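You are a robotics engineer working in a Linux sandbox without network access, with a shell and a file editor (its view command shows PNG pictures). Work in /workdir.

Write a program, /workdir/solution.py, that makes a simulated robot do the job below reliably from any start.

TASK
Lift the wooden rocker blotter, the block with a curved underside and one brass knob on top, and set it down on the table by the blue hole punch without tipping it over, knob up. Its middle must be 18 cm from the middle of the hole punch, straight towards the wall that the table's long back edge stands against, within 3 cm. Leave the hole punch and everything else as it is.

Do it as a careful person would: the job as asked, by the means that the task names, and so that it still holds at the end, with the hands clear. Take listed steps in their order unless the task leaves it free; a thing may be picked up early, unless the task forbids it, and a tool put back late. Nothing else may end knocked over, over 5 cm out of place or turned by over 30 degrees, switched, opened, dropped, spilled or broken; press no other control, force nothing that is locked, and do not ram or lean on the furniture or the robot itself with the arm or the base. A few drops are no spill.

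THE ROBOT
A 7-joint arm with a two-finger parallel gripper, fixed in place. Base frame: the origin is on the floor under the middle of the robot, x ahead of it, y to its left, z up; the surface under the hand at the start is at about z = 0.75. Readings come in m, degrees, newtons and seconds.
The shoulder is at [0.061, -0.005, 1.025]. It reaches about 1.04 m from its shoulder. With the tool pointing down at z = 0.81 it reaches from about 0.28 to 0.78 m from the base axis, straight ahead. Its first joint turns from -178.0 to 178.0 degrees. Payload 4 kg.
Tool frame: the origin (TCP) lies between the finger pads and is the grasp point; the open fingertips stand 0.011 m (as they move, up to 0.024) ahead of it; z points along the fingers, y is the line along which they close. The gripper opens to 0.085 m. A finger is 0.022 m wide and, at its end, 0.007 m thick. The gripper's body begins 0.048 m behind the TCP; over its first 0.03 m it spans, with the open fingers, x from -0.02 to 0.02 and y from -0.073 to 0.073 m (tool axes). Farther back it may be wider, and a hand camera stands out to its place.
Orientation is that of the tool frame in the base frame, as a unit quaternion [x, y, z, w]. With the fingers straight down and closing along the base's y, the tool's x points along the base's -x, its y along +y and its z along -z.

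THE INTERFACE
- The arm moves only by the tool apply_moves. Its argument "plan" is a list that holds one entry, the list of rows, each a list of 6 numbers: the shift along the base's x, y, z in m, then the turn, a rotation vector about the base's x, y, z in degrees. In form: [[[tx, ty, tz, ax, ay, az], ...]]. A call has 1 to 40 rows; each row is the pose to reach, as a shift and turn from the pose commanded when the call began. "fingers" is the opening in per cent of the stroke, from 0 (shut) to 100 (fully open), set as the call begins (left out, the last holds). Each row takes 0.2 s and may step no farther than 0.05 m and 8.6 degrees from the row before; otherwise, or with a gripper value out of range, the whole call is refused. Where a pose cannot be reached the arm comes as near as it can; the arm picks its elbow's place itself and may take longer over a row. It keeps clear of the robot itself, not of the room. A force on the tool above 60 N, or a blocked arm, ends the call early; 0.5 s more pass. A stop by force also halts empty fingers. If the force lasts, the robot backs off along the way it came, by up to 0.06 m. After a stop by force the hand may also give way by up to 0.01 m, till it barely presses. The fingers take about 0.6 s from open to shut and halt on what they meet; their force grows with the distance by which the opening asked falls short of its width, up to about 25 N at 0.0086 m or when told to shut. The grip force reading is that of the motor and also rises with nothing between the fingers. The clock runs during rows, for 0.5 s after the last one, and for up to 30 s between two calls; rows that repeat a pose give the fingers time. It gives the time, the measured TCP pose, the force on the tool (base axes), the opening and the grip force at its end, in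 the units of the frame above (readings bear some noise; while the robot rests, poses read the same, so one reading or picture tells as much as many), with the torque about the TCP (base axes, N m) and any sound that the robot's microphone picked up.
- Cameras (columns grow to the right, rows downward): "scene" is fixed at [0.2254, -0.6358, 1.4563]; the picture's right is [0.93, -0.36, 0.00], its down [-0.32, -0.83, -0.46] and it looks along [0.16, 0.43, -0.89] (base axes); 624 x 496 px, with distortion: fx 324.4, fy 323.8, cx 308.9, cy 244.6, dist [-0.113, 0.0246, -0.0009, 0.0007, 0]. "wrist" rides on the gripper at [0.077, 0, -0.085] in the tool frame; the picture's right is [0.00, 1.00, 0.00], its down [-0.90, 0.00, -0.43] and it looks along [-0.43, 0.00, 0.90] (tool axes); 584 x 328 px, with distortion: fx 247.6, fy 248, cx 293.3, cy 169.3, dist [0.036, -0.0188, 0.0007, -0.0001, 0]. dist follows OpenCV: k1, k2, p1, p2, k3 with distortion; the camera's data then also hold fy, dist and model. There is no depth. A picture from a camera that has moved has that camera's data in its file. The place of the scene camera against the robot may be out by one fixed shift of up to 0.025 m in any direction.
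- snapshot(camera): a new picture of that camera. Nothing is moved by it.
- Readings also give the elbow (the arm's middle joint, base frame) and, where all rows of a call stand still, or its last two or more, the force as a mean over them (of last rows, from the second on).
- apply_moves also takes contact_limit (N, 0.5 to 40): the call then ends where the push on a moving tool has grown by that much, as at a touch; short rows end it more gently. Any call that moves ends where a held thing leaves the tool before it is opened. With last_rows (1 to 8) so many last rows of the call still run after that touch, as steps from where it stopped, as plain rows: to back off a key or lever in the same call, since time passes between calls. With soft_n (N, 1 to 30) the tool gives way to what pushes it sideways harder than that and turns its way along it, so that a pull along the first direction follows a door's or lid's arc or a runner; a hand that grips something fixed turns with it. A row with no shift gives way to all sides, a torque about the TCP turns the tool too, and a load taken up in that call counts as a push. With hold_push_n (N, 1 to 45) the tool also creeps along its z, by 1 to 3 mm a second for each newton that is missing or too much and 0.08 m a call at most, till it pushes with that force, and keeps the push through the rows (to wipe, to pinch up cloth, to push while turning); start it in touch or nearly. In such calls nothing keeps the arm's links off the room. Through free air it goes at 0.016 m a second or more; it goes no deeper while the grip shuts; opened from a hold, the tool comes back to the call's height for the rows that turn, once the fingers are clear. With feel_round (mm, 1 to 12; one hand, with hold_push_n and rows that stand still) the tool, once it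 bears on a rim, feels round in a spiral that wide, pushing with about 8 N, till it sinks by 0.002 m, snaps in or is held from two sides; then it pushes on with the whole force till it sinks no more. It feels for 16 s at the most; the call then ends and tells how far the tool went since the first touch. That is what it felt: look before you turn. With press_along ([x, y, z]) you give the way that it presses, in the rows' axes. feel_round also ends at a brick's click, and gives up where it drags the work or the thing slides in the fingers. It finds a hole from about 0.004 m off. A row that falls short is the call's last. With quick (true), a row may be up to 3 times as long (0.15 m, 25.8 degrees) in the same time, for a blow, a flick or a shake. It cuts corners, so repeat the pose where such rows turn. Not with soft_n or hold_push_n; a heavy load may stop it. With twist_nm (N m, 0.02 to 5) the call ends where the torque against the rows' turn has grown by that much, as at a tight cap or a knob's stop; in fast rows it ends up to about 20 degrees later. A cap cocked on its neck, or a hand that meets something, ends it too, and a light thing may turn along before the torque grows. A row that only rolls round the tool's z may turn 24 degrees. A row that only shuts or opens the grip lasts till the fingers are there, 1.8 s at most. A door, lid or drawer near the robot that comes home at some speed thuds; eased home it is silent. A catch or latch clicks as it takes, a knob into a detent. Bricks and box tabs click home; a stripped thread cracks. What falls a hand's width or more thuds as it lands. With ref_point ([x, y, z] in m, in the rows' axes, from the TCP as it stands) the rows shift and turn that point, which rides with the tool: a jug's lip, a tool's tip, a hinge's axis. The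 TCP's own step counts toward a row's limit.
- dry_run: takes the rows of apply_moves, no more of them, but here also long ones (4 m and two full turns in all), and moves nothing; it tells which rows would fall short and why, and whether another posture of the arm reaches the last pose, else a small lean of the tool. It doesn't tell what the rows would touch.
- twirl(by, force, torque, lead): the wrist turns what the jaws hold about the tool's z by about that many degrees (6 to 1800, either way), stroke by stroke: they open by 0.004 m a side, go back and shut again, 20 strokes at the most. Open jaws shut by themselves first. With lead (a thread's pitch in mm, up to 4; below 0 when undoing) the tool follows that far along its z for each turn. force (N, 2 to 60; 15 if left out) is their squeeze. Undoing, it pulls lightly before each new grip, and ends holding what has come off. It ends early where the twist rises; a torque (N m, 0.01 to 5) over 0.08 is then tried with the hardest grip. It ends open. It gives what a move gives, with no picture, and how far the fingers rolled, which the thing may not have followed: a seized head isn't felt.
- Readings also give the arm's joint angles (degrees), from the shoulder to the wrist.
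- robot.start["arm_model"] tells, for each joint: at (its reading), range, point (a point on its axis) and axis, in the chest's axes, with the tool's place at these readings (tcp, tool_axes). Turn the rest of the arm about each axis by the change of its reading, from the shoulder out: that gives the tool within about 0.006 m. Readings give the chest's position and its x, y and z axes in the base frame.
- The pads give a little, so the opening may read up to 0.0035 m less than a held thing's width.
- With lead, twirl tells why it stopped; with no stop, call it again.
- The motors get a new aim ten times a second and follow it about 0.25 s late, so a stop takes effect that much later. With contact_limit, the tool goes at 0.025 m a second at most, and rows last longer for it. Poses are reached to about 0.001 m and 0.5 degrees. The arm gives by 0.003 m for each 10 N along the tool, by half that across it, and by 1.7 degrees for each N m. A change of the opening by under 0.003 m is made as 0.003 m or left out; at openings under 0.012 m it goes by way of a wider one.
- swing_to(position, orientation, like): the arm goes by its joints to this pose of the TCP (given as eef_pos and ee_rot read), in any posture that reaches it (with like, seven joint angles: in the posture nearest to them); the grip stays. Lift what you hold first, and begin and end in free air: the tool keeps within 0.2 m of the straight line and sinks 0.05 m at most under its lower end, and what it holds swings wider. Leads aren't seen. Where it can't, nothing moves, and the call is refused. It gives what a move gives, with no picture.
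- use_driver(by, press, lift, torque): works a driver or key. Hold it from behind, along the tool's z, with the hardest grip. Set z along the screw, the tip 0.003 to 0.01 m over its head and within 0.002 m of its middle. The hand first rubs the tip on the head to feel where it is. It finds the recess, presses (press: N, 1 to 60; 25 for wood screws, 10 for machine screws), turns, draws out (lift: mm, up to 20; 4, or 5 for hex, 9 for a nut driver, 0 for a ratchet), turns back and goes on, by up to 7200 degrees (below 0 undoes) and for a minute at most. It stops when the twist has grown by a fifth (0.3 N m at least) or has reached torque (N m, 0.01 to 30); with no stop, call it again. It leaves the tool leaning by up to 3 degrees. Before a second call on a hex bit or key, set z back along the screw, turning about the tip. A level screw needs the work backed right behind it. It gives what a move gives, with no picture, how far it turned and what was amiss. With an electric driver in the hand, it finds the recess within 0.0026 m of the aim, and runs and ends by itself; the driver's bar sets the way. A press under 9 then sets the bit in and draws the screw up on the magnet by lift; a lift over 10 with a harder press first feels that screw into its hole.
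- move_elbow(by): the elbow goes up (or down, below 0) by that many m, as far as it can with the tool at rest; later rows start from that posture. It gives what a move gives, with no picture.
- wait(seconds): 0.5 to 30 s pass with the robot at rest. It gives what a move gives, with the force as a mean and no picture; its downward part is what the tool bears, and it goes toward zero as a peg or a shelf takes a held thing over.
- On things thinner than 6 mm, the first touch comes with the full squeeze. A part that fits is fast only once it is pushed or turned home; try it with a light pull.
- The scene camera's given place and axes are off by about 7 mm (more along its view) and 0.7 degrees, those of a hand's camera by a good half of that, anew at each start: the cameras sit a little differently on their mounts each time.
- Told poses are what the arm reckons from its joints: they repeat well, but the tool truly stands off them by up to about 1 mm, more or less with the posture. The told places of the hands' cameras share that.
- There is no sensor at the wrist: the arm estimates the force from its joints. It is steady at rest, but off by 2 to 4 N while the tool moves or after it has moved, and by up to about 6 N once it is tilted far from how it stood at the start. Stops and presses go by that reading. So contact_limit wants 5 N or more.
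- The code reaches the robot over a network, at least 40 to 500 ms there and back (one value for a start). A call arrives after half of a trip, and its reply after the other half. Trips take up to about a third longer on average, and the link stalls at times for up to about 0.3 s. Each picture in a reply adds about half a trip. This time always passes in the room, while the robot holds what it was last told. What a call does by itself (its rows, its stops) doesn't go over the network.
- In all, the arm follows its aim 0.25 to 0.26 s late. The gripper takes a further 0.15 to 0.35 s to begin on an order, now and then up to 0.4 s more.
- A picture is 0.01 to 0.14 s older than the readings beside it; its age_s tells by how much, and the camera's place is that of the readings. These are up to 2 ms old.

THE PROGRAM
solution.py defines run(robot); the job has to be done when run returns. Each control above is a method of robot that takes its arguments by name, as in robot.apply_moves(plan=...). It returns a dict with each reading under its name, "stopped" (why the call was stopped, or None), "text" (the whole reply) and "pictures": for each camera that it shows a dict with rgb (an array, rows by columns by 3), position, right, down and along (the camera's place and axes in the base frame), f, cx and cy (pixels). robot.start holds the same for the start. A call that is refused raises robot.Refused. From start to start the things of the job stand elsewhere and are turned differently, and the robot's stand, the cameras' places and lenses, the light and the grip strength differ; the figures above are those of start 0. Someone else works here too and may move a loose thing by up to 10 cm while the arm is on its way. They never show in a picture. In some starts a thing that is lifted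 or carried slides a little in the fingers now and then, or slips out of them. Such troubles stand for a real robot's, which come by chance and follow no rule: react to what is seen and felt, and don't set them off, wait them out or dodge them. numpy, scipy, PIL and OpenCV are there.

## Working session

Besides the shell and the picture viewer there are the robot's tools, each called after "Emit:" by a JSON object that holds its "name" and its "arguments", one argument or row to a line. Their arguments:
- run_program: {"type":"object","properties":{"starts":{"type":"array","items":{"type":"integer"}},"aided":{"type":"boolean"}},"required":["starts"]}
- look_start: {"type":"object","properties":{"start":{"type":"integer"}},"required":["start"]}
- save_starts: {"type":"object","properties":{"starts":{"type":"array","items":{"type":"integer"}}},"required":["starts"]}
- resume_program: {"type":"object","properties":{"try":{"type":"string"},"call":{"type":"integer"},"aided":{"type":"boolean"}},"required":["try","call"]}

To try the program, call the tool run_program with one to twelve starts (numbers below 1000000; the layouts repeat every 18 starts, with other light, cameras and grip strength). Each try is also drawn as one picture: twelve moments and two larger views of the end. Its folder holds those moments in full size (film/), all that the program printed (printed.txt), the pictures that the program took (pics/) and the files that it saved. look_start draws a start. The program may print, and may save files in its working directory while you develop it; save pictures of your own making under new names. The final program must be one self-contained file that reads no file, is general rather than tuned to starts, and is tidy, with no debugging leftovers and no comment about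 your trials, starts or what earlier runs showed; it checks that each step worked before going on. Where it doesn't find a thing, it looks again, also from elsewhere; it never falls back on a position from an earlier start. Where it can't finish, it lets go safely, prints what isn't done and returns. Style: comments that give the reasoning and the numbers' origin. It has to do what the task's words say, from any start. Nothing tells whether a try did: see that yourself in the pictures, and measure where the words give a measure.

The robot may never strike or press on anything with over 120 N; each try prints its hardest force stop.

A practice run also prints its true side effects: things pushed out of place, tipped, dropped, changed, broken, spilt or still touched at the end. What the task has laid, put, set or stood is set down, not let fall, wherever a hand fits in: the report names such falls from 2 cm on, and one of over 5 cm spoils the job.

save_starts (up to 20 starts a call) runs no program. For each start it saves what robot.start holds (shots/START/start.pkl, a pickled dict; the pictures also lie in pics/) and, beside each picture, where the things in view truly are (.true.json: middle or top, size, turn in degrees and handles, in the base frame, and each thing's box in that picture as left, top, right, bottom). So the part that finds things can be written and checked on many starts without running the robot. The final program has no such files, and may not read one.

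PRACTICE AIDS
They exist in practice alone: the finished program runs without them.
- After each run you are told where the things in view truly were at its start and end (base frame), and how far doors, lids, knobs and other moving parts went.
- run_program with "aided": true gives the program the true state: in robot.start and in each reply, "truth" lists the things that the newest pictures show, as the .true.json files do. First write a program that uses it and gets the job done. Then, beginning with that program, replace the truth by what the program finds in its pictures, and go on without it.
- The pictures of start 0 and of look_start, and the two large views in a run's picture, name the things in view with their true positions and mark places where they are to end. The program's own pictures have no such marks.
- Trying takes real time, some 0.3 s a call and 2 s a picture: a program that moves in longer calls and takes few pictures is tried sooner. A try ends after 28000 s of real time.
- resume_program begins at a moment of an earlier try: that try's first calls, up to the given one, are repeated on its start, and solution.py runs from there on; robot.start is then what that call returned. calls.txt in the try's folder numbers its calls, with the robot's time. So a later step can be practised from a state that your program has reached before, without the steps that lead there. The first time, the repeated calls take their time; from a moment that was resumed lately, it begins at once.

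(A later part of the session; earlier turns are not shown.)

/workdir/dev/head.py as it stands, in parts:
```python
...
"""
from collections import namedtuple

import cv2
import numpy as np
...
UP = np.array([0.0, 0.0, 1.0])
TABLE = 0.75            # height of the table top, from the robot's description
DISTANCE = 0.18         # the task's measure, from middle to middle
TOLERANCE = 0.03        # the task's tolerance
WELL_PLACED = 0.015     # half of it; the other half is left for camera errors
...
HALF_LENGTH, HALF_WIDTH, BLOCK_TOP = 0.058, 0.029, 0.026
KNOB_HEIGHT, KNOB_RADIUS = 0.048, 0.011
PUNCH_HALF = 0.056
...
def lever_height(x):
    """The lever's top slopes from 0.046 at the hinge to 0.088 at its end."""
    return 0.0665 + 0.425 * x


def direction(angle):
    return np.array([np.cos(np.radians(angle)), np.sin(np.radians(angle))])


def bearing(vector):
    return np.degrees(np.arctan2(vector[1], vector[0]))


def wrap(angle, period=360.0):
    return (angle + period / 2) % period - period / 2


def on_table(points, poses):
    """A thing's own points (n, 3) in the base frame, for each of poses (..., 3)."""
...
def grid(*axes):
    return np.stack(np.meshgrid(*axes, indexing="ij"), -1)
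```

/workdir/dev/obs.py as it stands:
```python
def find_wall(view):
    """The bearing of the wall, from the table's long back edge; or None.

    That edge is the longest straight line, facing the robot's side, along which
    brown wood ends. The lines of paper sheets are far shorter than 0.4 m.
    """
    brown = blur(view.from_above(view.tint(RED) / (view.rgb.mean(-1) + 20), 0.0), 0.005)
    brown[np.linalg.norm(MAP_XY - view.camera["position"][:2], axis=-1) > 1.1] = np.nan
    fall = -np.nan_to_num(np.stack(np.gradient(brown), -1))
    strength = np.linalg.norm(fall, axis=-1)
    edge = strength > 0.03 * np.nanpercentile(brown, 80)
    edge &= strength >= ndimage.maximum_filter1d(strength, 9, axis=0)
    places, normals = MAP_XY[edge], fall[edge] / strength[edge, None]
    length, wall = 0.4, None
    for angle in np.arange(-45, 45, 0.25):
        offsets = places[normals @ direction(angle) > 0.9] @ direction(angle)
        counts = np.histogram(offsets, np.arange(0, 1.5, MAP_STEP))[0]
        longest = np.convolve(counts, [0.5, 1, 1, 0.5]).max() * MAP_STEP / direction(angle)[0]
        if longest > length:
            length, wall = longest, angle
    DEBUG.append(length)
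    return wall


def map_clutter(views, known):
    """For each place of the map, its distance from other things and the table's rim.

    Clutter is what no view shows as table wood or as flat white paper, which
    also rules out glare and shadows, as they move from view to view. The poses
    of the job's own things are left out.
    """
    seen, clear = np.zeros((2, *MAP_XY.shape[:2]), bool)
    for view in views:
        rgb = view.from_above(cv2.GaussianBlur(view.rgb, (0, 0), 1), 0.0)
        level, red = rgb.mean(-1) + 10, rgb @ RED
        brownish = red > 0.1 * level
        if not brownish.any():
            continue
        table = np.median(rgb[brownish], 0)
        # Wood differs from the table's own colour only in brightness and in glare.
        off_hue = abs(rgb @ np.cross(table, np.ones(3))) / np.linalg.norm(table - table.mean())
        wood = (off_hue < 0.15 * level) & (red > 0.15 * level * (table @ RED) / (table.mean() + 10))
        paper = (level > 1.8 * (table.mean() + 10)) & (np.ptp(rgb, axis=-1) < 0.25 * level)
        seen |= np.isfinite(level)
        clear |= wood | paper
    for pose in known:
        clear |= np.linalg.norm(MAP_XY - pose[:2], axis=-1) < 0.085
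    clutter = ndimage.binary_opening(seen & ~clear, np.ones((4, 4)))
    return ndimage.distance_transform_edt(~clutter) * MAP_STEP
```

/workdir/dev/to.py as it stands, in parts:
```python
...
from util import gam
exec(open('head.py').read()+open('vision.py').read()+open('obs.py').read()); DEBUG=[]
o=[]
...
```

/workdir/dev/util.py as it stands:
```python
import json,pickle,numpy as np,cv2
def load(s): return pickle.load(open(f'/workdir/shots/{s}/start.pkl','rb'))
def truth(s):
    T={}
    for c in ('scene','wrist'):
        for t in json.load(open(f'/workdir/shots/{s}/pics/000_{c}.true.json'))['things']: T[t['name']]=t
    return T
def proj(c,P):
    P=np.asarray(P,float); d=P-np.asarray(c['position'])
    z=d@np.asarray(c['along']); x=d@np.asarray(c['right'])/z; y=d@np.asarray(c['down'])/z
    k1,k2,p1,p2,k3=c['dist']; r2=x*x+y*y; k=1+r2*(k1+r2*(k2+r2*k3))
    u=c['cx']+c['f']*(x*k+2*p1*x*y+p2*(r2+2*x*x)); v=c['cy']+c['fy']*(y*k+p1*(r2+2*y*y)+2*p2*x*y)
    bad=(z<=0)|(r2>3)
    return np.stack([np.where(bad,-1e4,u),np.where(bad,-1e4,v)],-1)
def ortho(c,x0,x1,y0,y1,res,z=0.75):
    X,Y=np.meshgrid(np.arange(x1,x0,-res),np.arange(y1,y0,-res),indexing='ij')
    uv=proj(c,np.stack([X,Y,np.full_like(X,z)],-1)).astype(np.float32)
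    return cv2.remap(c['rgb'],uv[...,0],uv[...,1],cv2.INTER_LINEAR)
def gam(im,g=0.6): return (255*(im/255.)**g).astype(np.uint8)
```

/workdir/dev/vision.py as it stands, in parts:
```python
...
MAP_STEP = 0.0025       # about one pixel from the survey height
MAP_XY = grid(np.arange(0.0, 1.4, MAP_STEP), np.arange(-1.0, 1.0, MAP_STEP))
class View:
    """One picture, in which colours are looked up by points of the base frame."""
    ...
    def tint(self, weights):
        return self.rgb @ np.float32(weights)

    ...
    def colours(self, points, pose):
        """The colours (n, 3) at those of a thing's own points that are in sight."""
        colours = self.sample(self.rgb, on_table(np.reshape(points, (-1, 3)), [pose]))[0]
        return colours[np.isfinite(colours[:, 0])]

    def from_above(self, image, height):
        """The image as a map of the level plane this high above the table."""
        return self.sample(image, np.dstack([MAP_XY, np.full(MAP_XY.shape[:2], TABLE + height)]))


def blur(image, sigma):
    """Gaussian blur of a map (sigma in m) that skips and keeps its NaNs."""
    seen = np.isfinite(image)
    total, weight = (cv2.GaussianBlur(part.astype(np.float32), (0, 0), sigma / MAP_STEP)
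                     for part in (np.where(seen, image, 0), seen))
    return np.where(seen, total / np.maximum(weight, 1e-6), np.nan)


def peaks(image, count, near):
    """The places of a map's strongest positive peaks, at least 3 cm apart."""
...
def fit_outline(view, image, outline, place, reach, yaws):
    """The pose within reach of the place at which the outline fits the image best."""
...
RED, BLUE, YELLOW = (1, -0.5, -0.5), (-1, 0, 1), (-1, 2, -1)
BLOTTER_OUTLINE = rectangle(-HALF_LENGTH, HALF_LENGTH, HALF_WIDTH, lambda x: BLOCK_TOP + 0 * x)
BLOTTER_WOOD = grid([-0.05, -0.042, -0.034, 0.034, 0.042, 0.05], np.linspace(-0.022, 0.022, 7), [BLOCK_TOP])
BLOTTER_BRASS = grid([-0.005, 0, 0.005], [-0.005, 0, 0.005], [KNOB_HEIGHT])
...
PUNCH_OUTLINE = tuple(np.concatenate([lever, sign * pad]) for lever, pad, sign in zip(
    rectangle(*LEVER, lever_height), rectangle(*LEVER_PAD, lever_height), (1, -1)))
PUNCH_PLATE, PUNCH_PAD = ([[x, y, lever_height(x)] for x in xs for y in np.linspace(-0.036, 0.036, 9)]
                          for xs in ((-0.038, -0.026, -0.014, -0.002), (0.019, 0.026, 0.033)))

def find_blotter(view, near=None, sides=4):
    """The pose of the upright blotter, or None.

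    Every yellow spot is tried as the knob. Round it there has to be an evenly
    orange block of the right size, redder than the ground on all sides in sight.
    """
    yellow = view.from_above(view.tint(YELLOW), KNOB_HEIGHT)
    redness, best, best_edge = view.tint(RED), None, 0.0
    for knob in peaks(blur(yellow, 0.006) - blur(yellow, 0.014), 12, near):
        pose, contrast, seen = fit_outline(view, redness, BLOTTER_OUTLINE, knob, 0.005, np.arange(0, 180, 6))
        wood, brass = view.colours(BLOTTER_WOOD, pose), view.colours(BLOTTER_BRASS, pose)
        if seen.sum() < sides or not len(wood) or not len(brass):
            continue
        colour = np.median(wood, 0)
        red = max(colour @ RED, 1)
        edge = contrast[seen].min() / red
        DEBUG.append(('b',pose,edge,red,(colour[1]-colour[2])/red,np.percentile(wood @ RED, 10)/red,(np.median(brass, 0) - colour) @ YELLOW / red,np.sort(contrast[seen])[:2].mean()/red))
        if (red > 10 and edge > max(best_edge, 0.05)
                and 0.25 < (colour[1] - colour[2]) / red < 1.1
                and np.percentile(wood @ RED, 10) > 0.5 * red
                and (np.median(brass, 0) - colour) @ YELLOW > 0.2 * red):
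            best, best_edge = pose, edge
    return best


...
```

View /workdir/dev/o.png

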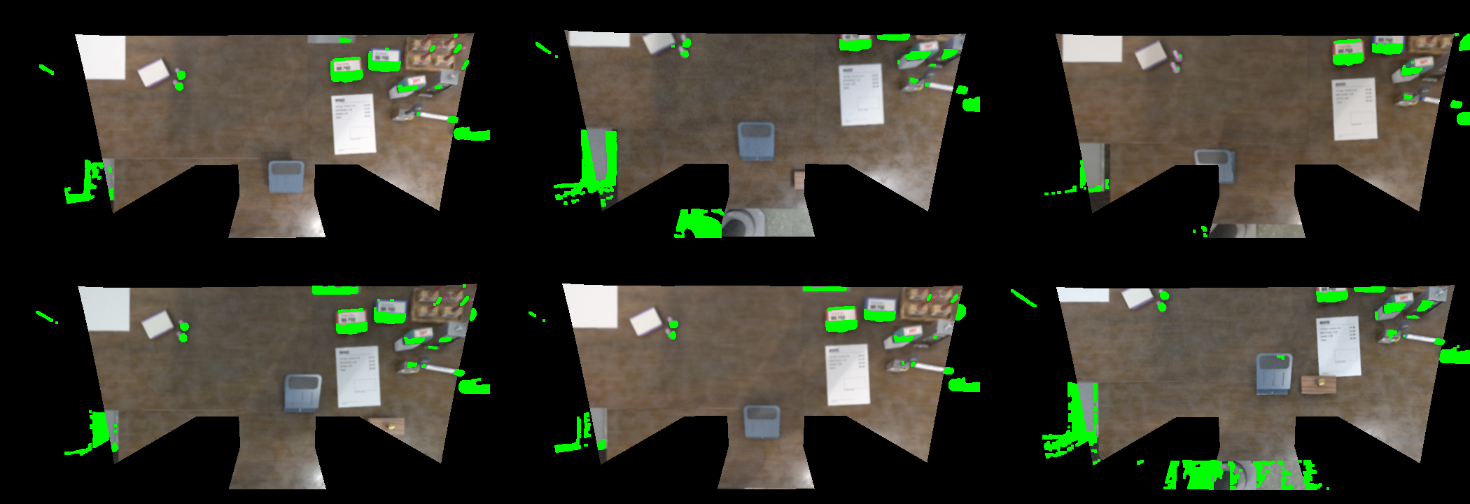

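```bash
cd /workdir/dev; python3 - <<'E'
s=open('vision.py').read()
a=s.index("def find_blotter(")
s=s[:a]+'''def find_blotter(view, near=None):
    """The pose of the upright blotter, or None.

    Every yellow spot is tried as the knob. Round it there has to be an evenly
    orange block of the right size, redder than the ground on all four sides.
    Limits are shares of the block's own redness, so the light does not matter.
    """
    yellow = view.from_above(view.tint(YELLOW), KNOB_HEIGHT)
    redness, best, best_edge = view.tint(RED), None, 0.15
    for knob in peaks(blur(yellow, 0.006) - blur(yellow, 0.014), 12, near):
        pose, contrast, seen = fit_outline(view, redness, BLOTTER_OUTLINE, knob, 0.005, np.arange(0, 180, 6))
        wood, brass = view.colours(BLOTTER_WOOD, pose), view.colours(BLOTTER_BRASS, pose)
        if not (seen.all() and len(wood) and len(brass)):
            continue
        colour = np.median(wood, 0)
        red = max(colour @ RED, 1)
        edge = np.sort(contrast)[:2].mean() / red
        DEBUG.append(('b',pose,edge,red,(colour[1]-colour[2])/red,np.percentile(wood @ RED, 10)/red,(np.median(brass, 0) - colour) @ YELLOW / red,contrast.min()/red))
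        if (red > 12 and edge > best_edge and contrast.min() > 0.08 * red
                and 0.25 < (colour[1] - colour[2]) / red < 0.9
                and np.percentile(wood @ RED, 10) > 0.35 * red
                and (np.median(brass, 0) - colour) @ YELLOW > 0.35 * red):
            best, best_edge = pose, edge
    return best


def find_punch(view, near=None):
    """The pose of the hole punch, or None.

    Every blue patch is tried as the lever: an evenly steel-blue plate of the
    right size with a darker grey pad across one end. An ink pad's lid, for one,
    is a purer blue round a bright label.
    """
    blueness, best, best_edge = view.tint(BLUE), None, 0.18
    patches = view.from_above(blueness, lever_height(0))
    for patch in peaks(blur(patches, 0.025) - blur(patches, 0.06) - 3, 6, near):
        pose, contrast, seen = fit_outline(view, blueness, PUNCH_OUTLINE, patch, 0.035, np.arange(0, 360, 12))
        plate, pad = view.colours(PUNCH_PLATE, pose), view.colours(PUNCH_PAD, pose)
        if not (seen.all() and len(plate) and len(pad)):
            continue
        colour = np.median(plate, 0)
        blue = max(colour @ BLUE, 1)
        # The weakest three sides do not count: the lever may hide in its own blue base there.
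        edge = np.sort(contrast)[3:6].mean() / blue
        DEBUG.append(('p',pose,edge,blue,(colour[1]-colour[0])/blue,np.percentile(plate @ BLUE, 10)/blue,np.percentile(abs(pad @ BLUE),90)/blue,np.percentile(pad[:,2],90)/colour[2]))
        if (blue > 12 and edge > best_edge
                and 0.3 < (colour[1] - colour[0]) / blue < 0.75
                and np.percentile(plate @ BLUE, 10) > 0.2 * blue
                and np.percentile(abs(pad @ BLUE), 90) < 0.5 * blue
                and 0.2 < np.percentile(pad[:, 2], 90) / colour[2] < 0.85):
            best, best_edge = pose, edge
    return best


'''
open('vision.py','w').write(s)
s=open('obs.py').read()
s=s.replace("seen, clear = np.zeros((2, *MAP_XY.shape[:2]), bool)","seen, wood, paper = np.zeros((3, *MAP_XY.shape[:2]), bool)")
s=s.replace("        wood = (off_hue","        wood |= (off_hue").replace("        paper = (level","        paper |= (level").replace("        clear |= wood | paper\n",'''    # White beyond the wood's outline is wall or floor.
    outline = cv2.convexHull(cv2.findNonZero(np.uint8(ndimage.binary_opening(wood, np.ones((12, 12))))))
    clear = wood | (paper & (cv2.fillConvexPoly(np.zeros(wood.shape, np.uint8), outline, 1) > 0))
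''').replace("np.ones((4, 4))","np.ones((3, 3))")
open('obs.py','w').write(s)
E
cat > plan.py <<'E'
# -------------------------------------------------------------- planning

# A station is the TCP's place with the hand's heading and lean. The fingers
# point down and, by the lean, towards the heading; they close across it, and
# the camera is on the side ahead, where it stays high. Leaning lengthens the
# reach, and a block gripped by its sides stays level at any lean.
Station = namedtuple("Station", "position heading lean")
Plan = namedtuple("Plan", "cost by_knob path")

CAMERA_ON_TOOL = np.array([0.077, 0.0, -0.085])
LOOKS_DOWN = 25.5       # the lean at which the hand camera looks straight down
CARRY = 0.042           # clears flat things; a slip from here lands upright
HOVER = 0.065           # fingertips 0.02 above the knob
TRAVEL_Z = TABLE + 0.19  # fingertips well above the desk things
KEEP_OFF = 0.012        # least room to the punch: the camera's error, and half again


def orientation(heading, lean):
    return Rotation.from_euler("ZYX", [heading, -lean, 180], degrees=True)


def raised(station, by):
    return station._replace(position=station.position + by * UP)


def box(x0, x1, half_width, z0, z1):
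    """Points about 12 mm apart on the surface of a box."""
    points = grid(*(np.linspace(a, b, int((b - a) / 0.012) + 2)
                    for a, b in ((x0, x1), (-half_width, half_width), (z0, z1))))
    inner = np.zeros(points.shape[:3], bool)
    inner[1:-1, 1:-1, 1:-1] = True
    return points[~inner]


# The open hand in the tool frame, from its description and from side views.
HAND_BODY = np.concatenate([box(-0.02, 0.02, 0.063, -0.035, -0.015),     # finger links
                            box(-0.02, 0.02, 0.073, -0.08, -0.035),
                            box(-0.057, 0.045, 0.045, -0.2, -0.075),     # housing and wrist
                            box(0.045, 0.105, 0.045, -0.175, -0.065)])   # cameras
BLOTTER_BODY = box(-HALF_LENGTH, HALF_LENGTH, HALF_WIDTH, 0.0, BLOCK_TOP)

# width: what the fingers close on. fingers: the opening (per cent) to come with.
# tips: how far the fingertips stand ahead of the TCP at that width.
# lowest, middle: heights of the tips and of the patch that the pads press on.
Hold = namedtuple("Hold", "width fingers tips lowest middle")
BY_SIDES = Hold(2 * HALF_WIDTH, 100, 0.020, 0.004, 0.015)
BY_KNOB = Hold(2 * KNOB_RADIUS, 55, 0.023, BLOCK_TOP + 0.005, KNOB_HEIGHT)
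Plan = namedtuple("Plan", "cost hold path")


def grip_station(hold, place, heading, lean):
    """Where the hand is when it holds a blotter that rests at the place."""
    cos, sin = direction(lean)
    height = hold.lowest + hold.tips * cos + 0.011 * sin        # half a finger's width
    back = (height - hold.middle) * sin / cos
    return Station(np.append(place[:2] - back * direction(heading), TABLE + height), heading, lean)


def room_to_punch(points, punch):
    """The least distance from the points to the punch, a block with a sloping top."""
    offset = points[..., :2] - punch[:2]
    x, y = offset @ direction(punch[2]), offset @ direction(punch[2] + 90)
    top = TABLE + lever_height(np.clip(x, -PUNCH_HALF, PUNCH_HALF))
    gaps = np.maximum([abs(x) - PUNCH_HALF, abs(y) - PUNCH_HALF, 0.92 * (points[..., 2] - top)], 0)
    return np.sqrt((gaps ** 2).sum(0).min())


def room_to_clutter(points, clutter):
    """The distance from the clutter for each point; a camera without depth has to take it all as 0.09 high."""
    cells = np.clip(np.round((points[..., :2] - MAP_XY[0, 0]) / MAP_STEP).astype(int),
                    0, np.array(clutter.shape) - 1)
    return np.hypot(clutter[cells[..., 0], cells[..., 1]], np.maximum(points[..., 2] - TABLE - 0.09, 0))


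def routes(start, end, punch):
    """Ways from start to end, as points 3 cm apart: straight, and round the punch either side."""
    def tangent(place, sense):
        offset = place - punch[:2]
        return bearing(offset) + sense * np.degrees(np.arccos(min(1, DISTANCE / np.linalg.norm(offset))))

    ways = [[start, end]]
    for sense in (1, -1):
        first = tangent(start, sense)
        sweep = sense * (tangent(end, -sense) - first) % 360
        if sweep < 270:
            ways.append([start, *(punch[:2] + DISTANCE * direction(first + sense * angle)
                                  for angle in np.linspace(0, sweep, 20)), end])
    for way in map(np.array, ways):
        along = np.append(0, np.cumsum(np.linalg.norm(np.diff(way, axis=0), axis=1)))
        at = np.linspace(0, along[-1], int(along[-1] / 0.03) + 2)
        yield along[-1], np.stack([np.interp(at, along, way[:, k]) for k in range(2)], -1)


def assess(hold, places, first, last, lean, blotter, punch, clutter, arm):
    """The hand's path for carrying along the places, and a cost for its tight spots.

    None if the arm cannot follow it, or if the hand or its load would come
    too near to the punch.
    """
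    headings = np.linspace(first, last, len(places))
    path = [grip_station(hold, place, heading, lean) for place, heading in zip(places, headings)]
    stations = [raised(s, by) for s in (path[0], path[-1]) for by in (0, HOVER)]
    stations += [raised(s, CARRY) for s in path]
    if not all(arm.reaches(s) for s in stations):
        return None
    fingers = box(-0.011, 0.011, 0.085 * hold.fingers / 200 + 0.009, -0.015, hold.tips)
    shape = orientation(0, lean).apply(np.concatenate([fingers, HAND_BODY]))
    hand = on_table(shape, [[*s.position[:2], s.heading] for s in stations])
    hand[..., 2] += np.array([s.position[2] - TABLE for s in stations])[:, None]
    load = on_table(BLOTTER_BODY, np.column_stack([places, blotter[2] + headings - first]))
    room = room_to_punch(hand, punch)
    # A blotter that lies close to the punch may stay that close, but come no closer.
    if room < KEEP_OFF or room_to_punch(load, punch) < min(KEEP_OFF, 0.9 * room_to_punch(load[0], punch)):
        return None
    near_clutter = np.concatenate([room_to_clutter(part, clutter).min(1) for part in (hand, load)])
    return path, 15 * max(0.03 - room, 0) + 3 * np.maximum(0.025 - near_clutter, 0).sum()


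def carrying_plans(hold, blotter, ends, punch, clutter, arm):
    """The plans that take the blotter to one of the ends, best first.

    The cost is the way's length in m, plus charges for tight spots, for turning
    the blotter and for leaning. Only the two least leans that work are tried.
    """
    outward = bearing(blotter[:2] - arm.shoulder[:2])
    # The knob can be gripped from any side, the block only across its width.
    turns = np.arange(0, 360, 180 if hold is BY_SIDES else 30)
    firsts = outward + wrap(blotter[2] + turns - outward)
    swings = np.arange(-150, 151, 15) if len(ends) == 1 else [0]
    ways = [way for end in ends for way in routes(blotter[:2], end, punch)]
    plans, leans = [], set()
    for lean in range(10, 51, 5):
        for (length, places), first, swing in product(ways, firsts, swings):
            result = assess(hold, places, first, first + swing, lean, blotter, punch, clutter, arm)
            if result:
                path, tightness = result
                plans.append(Plan(length + tightness + 0.002 * abs(swing) + 0.006 * lean, hold, path))
                leans.add(lean)
        if len(leans) == 2:
            break
    return sorted(plans, key=lambda plan: plan.cost)


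# ---------------------------------------------------------------- moving

class NotDone(Exception):
    """The job cannot be finished; the message says what is missing."""


class Arm:
    """The robot's controls in terms of stations."""

    WRIST = 0.3095          # from the TCP back to the wrist joint, by the arm's model
    FAR, NEAR = 0.715, 0.27  # shoulder to wrist, 2 cm inside the elbow's two ends

    def __init__(self, robot):
        self.robot = robot
        self.state = robot.start
        self.shoulder = np.add(robot.start["chest position"], robot.start["arm_model"]["point"][1])

    @property
    def station(self):
        heading, pitch, _ = Rotation.from_quat(self.state["ee_rot"]).as_euler("ZYX", degrees=True)
        return Station(np.array(self.state["eef_pos"]), heading, -pitch)

    @property
    def opening(self):
        return self.state["opening"]

    def wrist(self, station):
        """The wrist joint as seen from the shoulder."""
        cos, sin = direction(station.lean)
        return station.position - self.WRIST * np.append(sin * direction(station.heading), -cos) - self.shoulder

    def reaches(self, station):
        """Whether the elbow allows the station, and the last joint (175 degrees either way) with room to spare."""
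        wrist = self.wrist(station)
        return (self.NEAR < np.linalg.norm(wrist) < self.FAR
                and abs(station.heading - bearing(wrist)) < 135 and abs(station.heading) < 170)

    def drawn_in(self, station):
        """The station, moved level towards the shoulder as far as the reach demands."""
        wrist = self.wrist(station)
        excess = np.linalg.norm(wrist[:2]) - np.sqrt(max((self.FAR + 0.005) ** 2 - wrist[2] ** 2, 0))
        return station._replace(position=station.position - max(excess, 0) * np.append(direction(bearing(wrist)), 0))

    def rows(self, stations):
        position, turn = np.array(self.state["eef_pos"]), Rotation.from_quat(self.state["ee_rot"])
        return [[[*(s.position - position), *(orientation(s.heading, s.lean) * turn.inv()).as_rotvec(degrees=True)]
                 for s in stations]]

    def can_follow(self, stations):
        try:
            return "every row is in reach" in self.robot.dry_run(plan=self.rows(stations))["text"]
        except self.robot.Refused:
            return False

    def move(self, stations, step=0.04, **options):
        """Go through the stations, at most step m a row. False if something stopped the arm."""
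        fine = []
        for a, b in zip([self.station, *stations], stations):
            turn = np.hypot(b.heading - a.heading, b.lean - a.lean)
            count = int(max(np.linalg.norm(b.position - a.position) / step, turn / 7)) + 1
            fine += [Station(*(p + (q - p) * k / count for p, q in zip(a, b))) for k in range(1, count + 1)]
        for first in range(0, len(fine), 24):       # under half a turn in each call
            part = fine[first:first + 24]
            self.state = self.robot.apply_moves(plan=self.rows(part), **options)
            if self.state["stopped"] or np.linalg.norm(self.station.position - part[-1].position) > 0.008:
                return False
        return True

    def set_fingers(self, percent):
        self.state = self.robot.apply_moves(plan=[[[0.0] * 6]], fingers=percent)

    def swing(self, station):
        """Go by the joints into the ordinary posture, elbow up and facing the station."""
        facing = bearing(station.position[:2] - self.shoulder[:2])
        for posture in ({"like": [facing, 0, 0, 90, 0, 55, station.heading - facing]}, {}):
            try:
                self.state = self.robot.swing_to(
                    position=list(station.position),
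                    orientation=list(orientation(station.heading, station.lean).as_quat()), **posture)
            except self.robot.Refused:
                continue
            return np.linalg.norm(self.station.position - station.position) < 0.01
        return False

    def rise(self):
        """Straight up to the height at which the hand may travel."""
        here = self.station
        gap = TRAVEL_Z - here.position[2]
        if gap > 0.005:
            self.move([raised(here, min(gap, 0.03)), self.drawn_in(raised(here, gap))], 0.03)

    def travel(self, station, fingers=100):
        """Take the empty hand up, across and down to the station. False if it did not get there."""
        self.rise()
        above = self.drawn_in(raised(station, max(TRAVEL_Z - station.position[2], 0)))
        if not (self.move([above], fingers=fingers) or self.swing(above)):
            return False
        return station.position[2] >= TRAVEL_Z or self.move([station], 0.03)

    def picture(self, camera="wrist"):
        return View(self.robot.snapshot(camera=camera)["pictures"][camera], camera == "wrist")


def camera_station(place, height, heading, lean=LOOKS_DOWN):
    """The station that puts the hand camera this high above the place."""
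    camera = np.append(place[:2], TABLE + height)
    return Station(camera - orientation(heading, lean).apply(CAMERA_ON_TOOL), heading, lean)


# --------------------------------------------------------------- the job

class Job:
    ROUNDS = 25             # each slip costs a round, but brings the blotter nearer
    # Wide views as (bearing, distance from the shoulder, lean), 0.52 m above the
    # table. The first three cover the table ahead and the wall; the others are
    # for a thing that those do not show.
    WIDE_VIEWS = ((-15, 0.36, 35), (-10, 0.48, 55), (-55, 0.36, 35), (-80, 0.36, 30), (-60, 0.5, 25),
                  (-35, 0.28, 25), (-25, 0.55, 30), (10, 0.5, 40), (25, 0.32, 30), (60, 0.36, 35))

    def __init__(self, robot):
        self.arm = Arm(robot)
        self.first_scene = View(robot.start["pictures"]["scene"], False)
        self.wall = self.clutter = self.punch = self.blotter = self.punch_in_scene = None

    @property
    def goal(self):
        return self.punch[:2] + DISTANCE * direction(self.wall)

    def wide_station(self, facing, distance, lean):
        return camera_station(self.arm.shoulder[:2] + distance * direction(facing), 0.52, facing, lean)

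    def wide_views(self):
        for spot in self.WIDE_VIEWS:
            if self.arm.travel(self.wide_station(*spot)):
                yield self.arm.picture()

    def survey(self):
        """Find the wall's direction and the clutter, and a first pose for both things."""
        self.arm.rise()
        if not any(self.arm.swing(self.wide_station(*spot)) for spot in self.WIDE_VIEWS):
            raise NotDone("the arm cannot bring its camera over the table")
        views, walls = [], []
        for view in self.wide_views():
            views.append(view)
            walls += find_wall(view)
            self.punch = find_punch(view) if self.punch is None else self.punch
            self.blotter = find_blotter(view) if self.blotter is None else self.blotter
            if len(views) >= 3 and walls and self.punch is not None and self.blotter is not None:
                break
        if not walls:
            raise NotDone("the table's back edge was not found")
        self.wall = max(walls)[1]
        self.clutter = map_clutter(views, [pose for pose in (self.punch, self.blotter) if pose is not None])

    def locate(self, find, last, name, heading=None):
        """A thing's pose by a close look, and that picture.

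        The look goes to where the thing was last seen, then to wherever a wide
        view shows it. It is repeated from aside, since glare may hide an edge.
        """
        for guess in chain([last], map(find, self.wide_views())):
            if guess is None:
                continue
            facing = bearing(guess[:2] - self.arm.shoulder[:2]) if heading is None else heading
            for ahead, aside in ((0.06, 0.0), (-0.04, 0.1), (-0.04, -0.1)):
                place = guess[:2] + ahead * direction(facing) + aside * direction(facing + 90)
                if self.arm.travel(self.arm.drawn_in(camera_station(place, 0.37, facing))):
                    view = self.arm.picture()
                    pose = find(view, guess)
                    if pose is not None:
                        return pose, view
        raise NotDone(f"the {name} was not found")

    def measure(self):
        """Measure both things anew. Near the goal one picture holds both, and camera errors cancel."""
        self.punch, view = self.locate(find_punch, self.punch, "hole punch", self.wall)
        blotter = find_blotter(view, self.blotter) if self.blotter is not None else None
        if blotter is None:
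            blotter, _ = self.locate(find_blotter, self.blotter, "blotter, knob up,")
        self.blotter = blotter
        return np.linalg.norm(blotter[:2] - self.goal)

    def punch_has_moved(self):
        """Whether the scene camera, if it sees the punch, shows it elsewhere than before."""
        if self.punch_in_scene is None:
            at_first = find_punch(self.first_scene, self.punch)
            self.punch_in_scene = self.punch if at_first is None else at_first
        before, now = self.punch_in_scene, find_punch(self.arm.picture("scene"), self.punch)
        if now is None:
            return False
        self.punch_in_scene = now
        return np.linalg.norm(now[:2] - before[:2]) > 0.02

    def choose_plan(self):
        """The best plan that the arm can follow, and whether it ends at the goal.

        Where no grip fits both the blotter's present place and the goal, it is
        first moved to a free spot round the punch, by its knob if need be.
        """
        spots = [self.punch[:2] + radius * direction(self.wall + angle)
                 for radius in (0.2, 0.26) for angle in range(-120, 121, 30)]
        spots = [spot for spot in spots if np.linalg.norm(spot - self.blotter[:2]) > 0.05
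                 and room_to_clutter(np.append(spot, TABLE), self.clutter) > 0.08]
        for hold, ends in ((BY_SIDES, [self.goal]), (BY_SIDES, spots), (BY_KNOB, spots)):
            for plan in carrying_plans(hold, self.blotter, ends, self.punch, self.clutter, self.arm)[:8]:
                first, last = plan.path[0], plan.path[-1]
                if self.arm.can_follow([raised(first, HOVER), first,
                                        *(raised(s, CARRY) for s in plan.path[:-1:2] + [last]), last]):
                    return plan, ends is not spots
        raise NotDone("no grip or way for the blotter is in reach and clear of the punch")

    def take_hold(self):
        """Grip the blotter. Gives the plan to carry it by and whether that ends at the goal, or None."""
        arm = self.arm
        for _ in range(4):
            plan, to_goal = self.choose_plan()
            first, expected = plan.path[0], self.blotter
            if not arm.travel(raised(first, HOVER), plan.hold.fingers):
                return None
            # It may have been moved while the arm was on its way.
            seen = find_blotter(arm.picture(), expected)
            if seen is None:
                return None
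            self.blotter, turn = seen, wrap(seen[2] - expected[2], 180)
            if np.linalg.norm(seen[:2] - expected[:2]) < 0.008 and abs(turn) < 5:
                break
        else:
            return None
        grip = grip_station(plan.hold, seen, first.heading + turn, first.lean)
        # 8 N is well above the force reading's drift: it means a finger has met something.
        if not arm.move([raised(grip, HOVER - 0.01), grip], 0.005, contact_limit=8) or self.punch_has_moved():
            return None
        arm.set_fingers(0)
        if not self.holding(plan.hold):
            arm.set_fingers(plan.hold.fingers)
            return None
        return plan._replace(path=[grip, *plan.path[1:]]), to_goal

    def holding(self, hold):
        """The opening tells: the pads give by up to 3.5 mm, and the knob is far narrower than the block."""
        return abs(self.arm.opening - hold.width) < 0.006

    def lower(self, resting):
        """Lower the load until something bears it. Gives the TCP's height over where it would rest on the table.

        The blotter may have slid down in the fingers, so the touch decides. An
        early touch is tried again, to tell it from a drift of the force reading.
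        """
        arm, here = self.arm, self.arm.station
        floor = raised(here, resting - 0.012 - here.position[2])
        if here.position[2] > resting + 0.02:
            arm.move([raised(floor, 0.027)], 0.005, contact_limit=8)
        for _ in range(3):
            before = arm.station.position[2]
            if arm.opening < 0.008:
                break
            arm.move([floor], 0.002, contact_limit=6)
            if arm.station.position[2] < resting + 0.003 or arm.station.position[2] > before - 0.002:
                break
        return arm.station.position[2] - resting

    def carry(self, hold, path):
        """Lift the blotter, carry it along the path and lower it. True if it then rests, still held, on the table."""
        arm = self.arm
        if not (arm.move([raised(path[0], CARRY)], 0.015) and self.holding(hold)
                and arm.move([raised(s, CARRY) for s in path[1:]], 0.031) and self.holding(hold)):
            return False
        height = self.lower(path[-1].position[2])
        if self.holding(hold) and not -0.008 < height < 0.025:
            # No table under it, or something else in the way: back to where it came from.
            arm.move([raised(s, CARRY) for s in reversed(path)], 0.031)
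            raise NotDone("the blotter finds no free table top at its place")
        return self.holding(hold)

    def let_go(self):
        """After a slip or a stop, free the hand without dropping anything.

        The fingers shut when the blotter leaves them, and may catch its knob.
        Empty fingers rise before they open, so as not to shove it.
        """
        arm = self.arm
        arm.state = arm.robot.wait(seconds=0.5)
        if 0.008 < arm.opening < 0.08 and arm.state["gripper_force"] > 5:
            here = arm.station
            self.lower(grip_station(BY_SIDES, here.position, here.heading, here.lean).position[2])
            arm.set_fingers(min(100, round(100 * (arm.opening + 0.025) / 0.085)))
        arm.rise()

    def do(self):
        self.survey()
        set_down = False            # a blotter that fell onto its place is set down anew
        for rounds_left in range(self.ROUNDS, -1, -1):
            error = self.measure()
            if set_down and error < (WELL_PLACED if rounds_left else TOLERANCE):
                return error
            taken = rounds_left and self.take_hold()
            if not taken:
                continue
            plan, to_goal = taken
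            rests = self.carry(plan.hold, plan.path)
            self.blotter = np.append(self.arm.station.position[:2], 0)      # where to look for it
            if rests:
                self.arm.set_fingers(plan.hold.fingers)
            else:
                print("The blotter slipped or the arm was stopped; looking for it again.")
                self.let_go()
            set_down = rests and to_goal
        raise NotDone(f"the blotter was not set down at its place; it lies {100 * error:.1f} cm from it")


def run(robot):
    job = Job(robot)
    try:
        error = job.do()
    except (NotDone, robot.Refused) as why:
        print(f"Not done: {why}.")
        job.let_go()
    else:
        print(f"Done: the blotter stands knob up, {100 * error:.1f} cm from its place as the camera measures it.")
E
python3 - <<'E'
s=open('plan.py').read()
s=s.replace('Plan = namedtuple("Plan", "cost by_knob path")\n','')
open('plan.py','w').write(s)
s=open('head.py').read()
s=s.replace("from collections import namedtuple\n","from collections import namedtuple\nfrom itertools import chain, product\n")
open('head.py','w').write(s)
s=open('obs.py').read()
s=s.replace('"""The bearing of the wall, from the table\'s long back edge; or None.','"""The table\'s long back edge as [(its length in sight, the wall\'s bearing)], or [].')
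s=s.replace("length, wall = 0.4, None","lines = []").replace('''        if longest > length:
            length, wall = longest, angle
    DEBUG.append(length)
    return wall
''','''        lines.append((longest, angle))
    return [line for line in [max(lines)] if line[0] > 0.4]
''')
open('obs.py','w').write(s)
E
cat > wrap.py <<'E'


# ---- development wrapper
import time as _t, pickle as _p
_F=open('log.txt','w')
def print(*a): _F.write(' '.join(map(str,a))+'\n'); _F.flush()
np.set_printoptions(precision=3,suppress=True,linewidth=200)
def _trace(owner,name,show):
    f=owner[name] if isinstance(owner,dict) else getattr(owner,name)
    def g(*a,**k):
        t=_t.process_time(); r=f(*a,**k); print('  '+name,show(a,r),'cpu %.1f'%(_t.process_time()-t)); return r
    if isinstance(owner,dict): owner[name]=g
    else: setattr(owner,name,g)
for _n in ('find_punch','find_blotter','find_wall'): _trace(globals(),_n,lambda a,r:r)
_trace(Job,'choose_plan',lambda a,r:(round(r[0].cost,2),r[0].hold.fingers,r[1],len(r[0].path),'head %.0f %.0f lean %.0f'%(r[0].path[0].heading,r[0].path[-1].heading,r[0].path[0].lean)))
_trace(Job,'lower',lambda a,r:round(r,4)); _trace(Job,'measure',lambda a,r:round(r,4)); _trace(Job,'punch_has_moved',lambda a,r:r)
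class _R:
    def __init__(s,r): s.r=r; s.start=r.start; s.Refused=r.Refused
    def __getattr__(s,n):
        def g(**k):
            try: q=getattr(s.r,n)(**k)
            except s.Refused as e: print(n,'REFUSED',e); raise
            if 'eef_pos' in q: print(n[:5],q['t'],q['eef_pos'],'o',q['opening'],q['gripper_force'],'F',q['force'],'J',np.round(q['joint angles']).astype(int),{a:b for a,b in k.items() if a in('fingers','contact_limit')},(q['stopped'] or '')[:70],[(t['centre'],t['yaw'],t['tilt']) for t in q.get('truth',[]) if t['name']=='rocker blotter'] or '')
            elif n=='dry_run' and 'every row' not in q['text']: print(n,q['text'][:200])
            return q
        return g
_run=run
def run(robot): _run(_R(robot))
E
cat > build.sh <<'E'
cd /workdir/dev; cat head.py vision.py obs.py plan.py | grep -v "DEBUG.append" > clean.py
if [ "$1" = clean ]; then cp clean.py ../solution.py; else cat clean.py wrap.py $2 > ../solution.py; fi
E
sh build.sh; cat > tp.py <<'E'
import time,pickle
from util import load
exec(open('clean.py').read())
print(orientation(-30,20).as_matrix().round(2))
class R: start=load(0)
arm=Arm(R)
S=pickle.load(open(f'../runs/005_start11/shots.pkl','rb')); V=[View(x['cam'],True) for x in S[:3]]
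cl=map_clutter(V,[np.array([0.565,-0.444]),np.array([0.591,-0.288])])
for b,p in (([0.565,-0.444,90],[0.591,-0.288,0]),([0.539,-0.226,90],[0.687,-0.196,0]),([0.312,-0.667,90],[0.416,-0.276,0]),([0.33,-0.76,80],[0.687,-0.167,0]),([0.4,-0.4,90],[0.76,-0.167,0]),([0.59,-0.226,90],[0.687,-0.196,0])):
    b=np.array(b);p=np.array(p);t=time.time(); P=carrying_plans(BY_SIDES,b,[p[:2]+[0.18,0]],p,cl,arm)
    print(round(time.time()-t,1),len(P),[(round(q.cost,2),len(q.path),q.path[0].heading.round(),q.path[-1].heading.round(),q.path[0].lean) for q in P[:2]].__repr__().replace('np.float64',''))
E
python3 tp.py
```

```text
[[ 0.81 -0.5   0.3 ]
 [-0.47 -0.87 -0.17]
 [ 0.34  0.   -0.94]]
0.4 26 [((0.71), 13, (-90.0), (-30.0), 15), ((0.74), 13, (-90.0), (-45.0), 15)]
0.5 18 [((1.09), 22, (90.0), (0.0), 25), ((1.11), 22, (-90.0), (0.0), 25)]
0.4 33 [((0.71), 18, (-90.0), (-75.0), 10), ((0.72), 18, (-90.0), (-60.0), 15)]
0.9 9 [((1.51), 29, (-100.0), (-40.0), 25), ((1.54), 29, (-100.0), (-10.0), 25)]
0.9 0 []
1.1 0 []
```

Emit:
{"name": "run_program", "arguments": {
  "starts": [21,26,24]
}}

```text
start 21: the program ran to its end; ended at 58 s after 26 calls; force stops 0; side effects: none; picture: runs/006_start21/film.png
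truly, at the start (base frame, m): rocker blotter middle [0.408, -0.313, 0.778], turned -90.0 degrees; table top [0.61, -0.358, 0.75], turned -90.0 degrees; hole punch lever middle [0.662, -0.024, 0.818], turned to -0.0 degrees (shut 0.0, open 32.0)
truly, at the end (base frame, m): rocker blotter middle [0.84, -0.019, 0.778], turned -14.0 degrees; table top [0.61, -0.358, 0.75], turned -90.0 degrees; hole punch lever middle [0.662, -0.024, 0.818], turned to -0.0 degrees (shut 0.0, open 32.0); hole punch middle [0.658, -0.024, 0.773], turned -90.0 degrees; star stamp middle [0.793, 0.099, 0.763], turned -70.0 degrees; rosette stamp middle [0.833, 0.091, 0.763], turned -125.0 degrees; stamp pad lid middle [0.835, 0.183, 0.758], turned -64.0 degrees; stamp pad middle [0.836, 0.184, 0.757], turned -64.0 degrees
truly, parts that move: hole punch lever turns from 0 (shut) to 32 (open) degrees: -0 at the start, -0 to -0 on the way, -0 at the end

start 26: the program ran to its end; ended at 60 s after 26 calls; force stops 0; side effects: none; picture: runs/006_start26/film.png
truly, at the start (base frame, m): rocker blotter middle [0.539, -0.226, 0.778], turned -90.0 degrees; table top [0.61, -0.308, 0.75], turned -90.0 degrees; hole punch lever middle [0.691, -0.196, 0.818], turned to -0.0 degrees (shut 0.0, open 32.0)
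truly, at the end (base frame, m): rocker blotter middle [0.868, -0.199, 0.778], turned -179.0 degrees; table top [0.61, -0.308, 0.75], turned -90.0 degrees; hole punch lever middle [0.691, -0.196, 0.818], turned to -0.0 degrees (shut 0.0, open 32.0); hole punch middle [0.687, -0.196, 0.773], turned -90.0 degrees; red ink pad lid middle [0.844, -0.445, 0.764], turned to -0.0 degrees (shut 0.0, open 125.0); hinged ink pad middle [0.845, -0.445, 0.756], turned -86.0 degrees; invoice middle [0.655, -0.475, 0.75], its own corners [[0.546, -0.407, 0.75], [0.554, -0.554, 0.75], [0.764, -0.543, 0.75], [0.756, -0.396, 0.75]], 100% lying open; star stamp middle [0.793, 0.149, 0.763], turned -70.0 degrees; rosette stamp middle [0.833, 0.142, 0.763], turned -125.0 degrees
truly, parts that move: hole punch lever turns from 0 (shut) to 32 (open) degrees: -0 at the start, -0 to -0 on the way, -0 at the end; red ink pad lid turns from 0 (shut) to 125 (open) degrees: -0 at the start, -0 to -0 on the way, -0 at the end; phrase stamp wheel turns from 0 (shut) to 270 (open) degrees: 0 at the start, 0 to 0 on the way, 0 at the end; blue ink pad lid turns from 0 (shut) to 125 (open) degrees: -0 at the start, -0 to -0 on the way, -0 at the end; pre-inked stamp top slides from 0 (shut) to 8 (open) mm: -0 at the start, -0 to -0 on the way, -0 at the end

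start 24: the program ran to its end; ended at 55 s after 26 calls; force stops 0; side effects: none; picture: runs/006_start24/film.png
truly, at the start (base frame, m): rocker blotter middle [0.406, -0.491, 0.778], turned -90.0 degrees; table top [0.61, -0.358, 0.75], turned -90.0 degrees; hole punch lever middle [0.617, -0.093, 0.818], turned to -0.0 degrees (shut 0.0, open 32.0); hole punch middle [0.613, -0.093, 0.773], turned -90.0 degrees; star stamp middle [0.793, 0.099, 0.763], turned -70.0 degrees
truly, at the end (base frame, m): rocker blotter middle [0.791, -0.093, 0.778], turned -44.0 degrees; table top [0.61, -0.358, 0.75], turned -90.0 degrees; hole punch lever middle [0.617, -0.093, 0.818], turned to -0.0 degrees (shut 0.0, open 32.0); hole punch middle [0.613, -0.093, 0.773], turned -90.0 degrees; star stamp middle [0.793, 0.099, 0.763], turned -70.0 degrees; rosette stamp middle [0.833, 0.091, 0.763], turned -125.0 degrees; stamp pad lid middle [0.835, 0.183, 0.758], turned -64.0 degrees; stamp pad middle [0.836, 0.184, 0.757], turned -64.0 degrees
truly, parts that move: hole punch lever turns from 0 (shut) to 32 (open) degrees: -0 at the start, -0 to -0 on the way, -0 at the end; phrase stamp wheel turns from 0 (shut) to 270 (open) degrees: 0 at the start, 0 to 0 on the way, 0 at the end; red ink pad lid turns from 0 (shut) to 125 (open) degrees: -0 at the start, -0 to -0 on the way, -0 at the end; pre-inked stamp top slides from 0 (shut) to 8 (open) mm: -0 at the start, -0 to -0 on the way, -0 at the end
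```

```bash
cd /workdir; cut -c1-190 runs/006_start26/log.txt; grep -hE "wall|lower|Done" runs/006_start2[14]/log.txt | sed 's/np.float64//g'
```

```text
swing 8.0 [0.3903, -0.0943, 1.1564] o 0.0853 0.2 F [0.9, 0.9, -2.3] J [-28 -21  -6 112  -7  54   9] {}  
apply 8.8 [0.3907, -0.0932, 1.1563] o 0.0853 0.1 F [1.5, 0.4, -2.9] J [-28 -21  -6 112  -7  54   9] {'fingers': 100}  
  find_wall [] cpu 0.2
  find_punch [ 0.685 -0.201  0.   ] cpu 2.7
  find_blotter [ 0.536 -0.23  90.9  ] cpu 0.2
apply 14.3 [0.5545, -0.0915, 1.1577] o 0.0853 0.1 F [1.8, 0.2, -3.1] J [-17  -6  -5 116  -6  16   7] {'fingers': 100}  
  find_wall [(np.float64(1.0975104475084465), np.float64(-0.25))] cpu 0.1
apply 17.4 [0.2544, -0.2874, 1.1563] o 0.0853 0.1 F [0.2, 0.1, -2.5] J [-28 -22  17 112  14  55 -14] {'fingers': 100}  
  find_wall [] cpu 0.1
apply 22.7 [0.713, -0.2022, 1.0113] o 0.0853 0.0 F [-0.3, 0.8, -0.8] J [-17  36   8  67 -17  54  29] {'fingers': 100}  
  find_punch [ 0.686 -0.198  0.   ] cpu 0.7
  find_blotter None cpu 0.2
apply 26.0 [0.5617, -0.2416, 1.009] o 0.0853 0.1 F [0.3, 2.2, -0.5] J [-12  19  18  97 -12  40  11] {'fingers': 100}  
  find_blotter [ 0.537 -0.228 90.9  ] cpu 0.2
  measure 0.3295 cpu 1.1
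  choose_plan (np.float64(1.22), 100, True, 23, 'head 91 1 lean 25') cpu 0.5
apply 31.3 [0.5373, -0.2333, 0.9397] o 0.0853 0.1 F [0.2, 1.3, -1.6] J [-44  47 -14  61 -10  87 125] {'fingers': 100}  
apply 32.7 [0.538, -0.2333, 0.8419] o 0.0853 0.1 F [1.0, 0.6, -2.1] J [-44  53 -14  68  -9  74 128] {}  
  find_blotter [ 0.541 -0.226 90.9  ] cpu 0.2
apply 36.9 [0.5404, -0.2322, 0.7768] o 0.0853 0.1 F [1.2, 0.0, -1.0] J [-44  59 -14  70  -9  67 130] {'contact_limit': 8}  
  find_punch [ 0.682 -0.199 -1.5  ] cpu 0.5
  find_punch None cpu 0.8
  punch_has_moved False cpu 1.3
apply 40.2 [0.5406, -0.2323, 0.7773] o 0.0577 19.8 F [0.9, 0.3, -1.3] J [-44  59 -14  70  -9  67 130] {'fingers': 0}  
apply 41.5 [0.5399, -0.2316, 0.8189] o 0.0577 19.6 F [-0.4, 1.9, -4.2] J [-44  55 -15  69  -8  72 128] {}  
apply 47.7 [0.86, -0.1993, 0.8184] o 0.0577 19.7 F [1.0, 1.1, -3.0] J [-12  69  18  36 -29  54  29] {}  
apply 50.3 [0.8599, -0.1986, 0.7918] o 0.0577 19.8 F [-0.5, 0.5, -3.7] J [-12  71  17  36 -29  52  30] {'contact_limit': 8}  
apply 53.4 [0.8602, -0.1998, 0.7767] o 0.0577 19.1 F [0.8, 0.6, 0.8] J [-12  72  16  37 -29  50  30] {'contact_limit': 6} stopped in row 12: the force on the tool changed by as much as was a
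  lower -0.0001 cpu 0.0
apply 54.9 [0.8602, -0.1997, 0.7767] o 0.0849 0.1 F [0.9, 0.5, 0.3] J [-12  72  16  37 -29  50  30] {'fingers': 100}  
apply 57.7 [0.8537, -0.1961, 0.9391] o 0.0849 0.1 F [-0.1, 1.9, -1.9] J [-13  64  18  26 -26  69  24] {}  
apply 59.6 [0.7118, -0.1989, 1.0105] o 0.0849 0.1 F [1.5, 1.2, -2.3] J [-12  37  18  68 -26  55  35] {'fingers': 100}  
  find_punch [ 0.685 -0.198 -0.6  ] cpu 0.6
  find_blotter [ 0.868 -0.203  2.1  ] cpu 0.2
  measure 0.0049 cpu 0.8
Done: the blotter stands knob up, 0.5 cm from its place as the camera measures it.
  find_wall [] cpu 0.1
  find_wall [((0.97375), (0.0))] cpu 0.1
  find_wall [] cpu 0.1
  lower 0.0009 cpu 0.0
Done: the blotter stands knob up, 0.5 cm from its place as the camera measures it.
  find_wall [] cpu 0.2
  find_wall [((1.155010994872215), (0.25))] cpu 0.1
  find_wall [] cpu 0.1
  lower 0.0005 cpu 0.0
Done: the blotter stands knob up, 0.2 cm from its place as the camera measures it.
```

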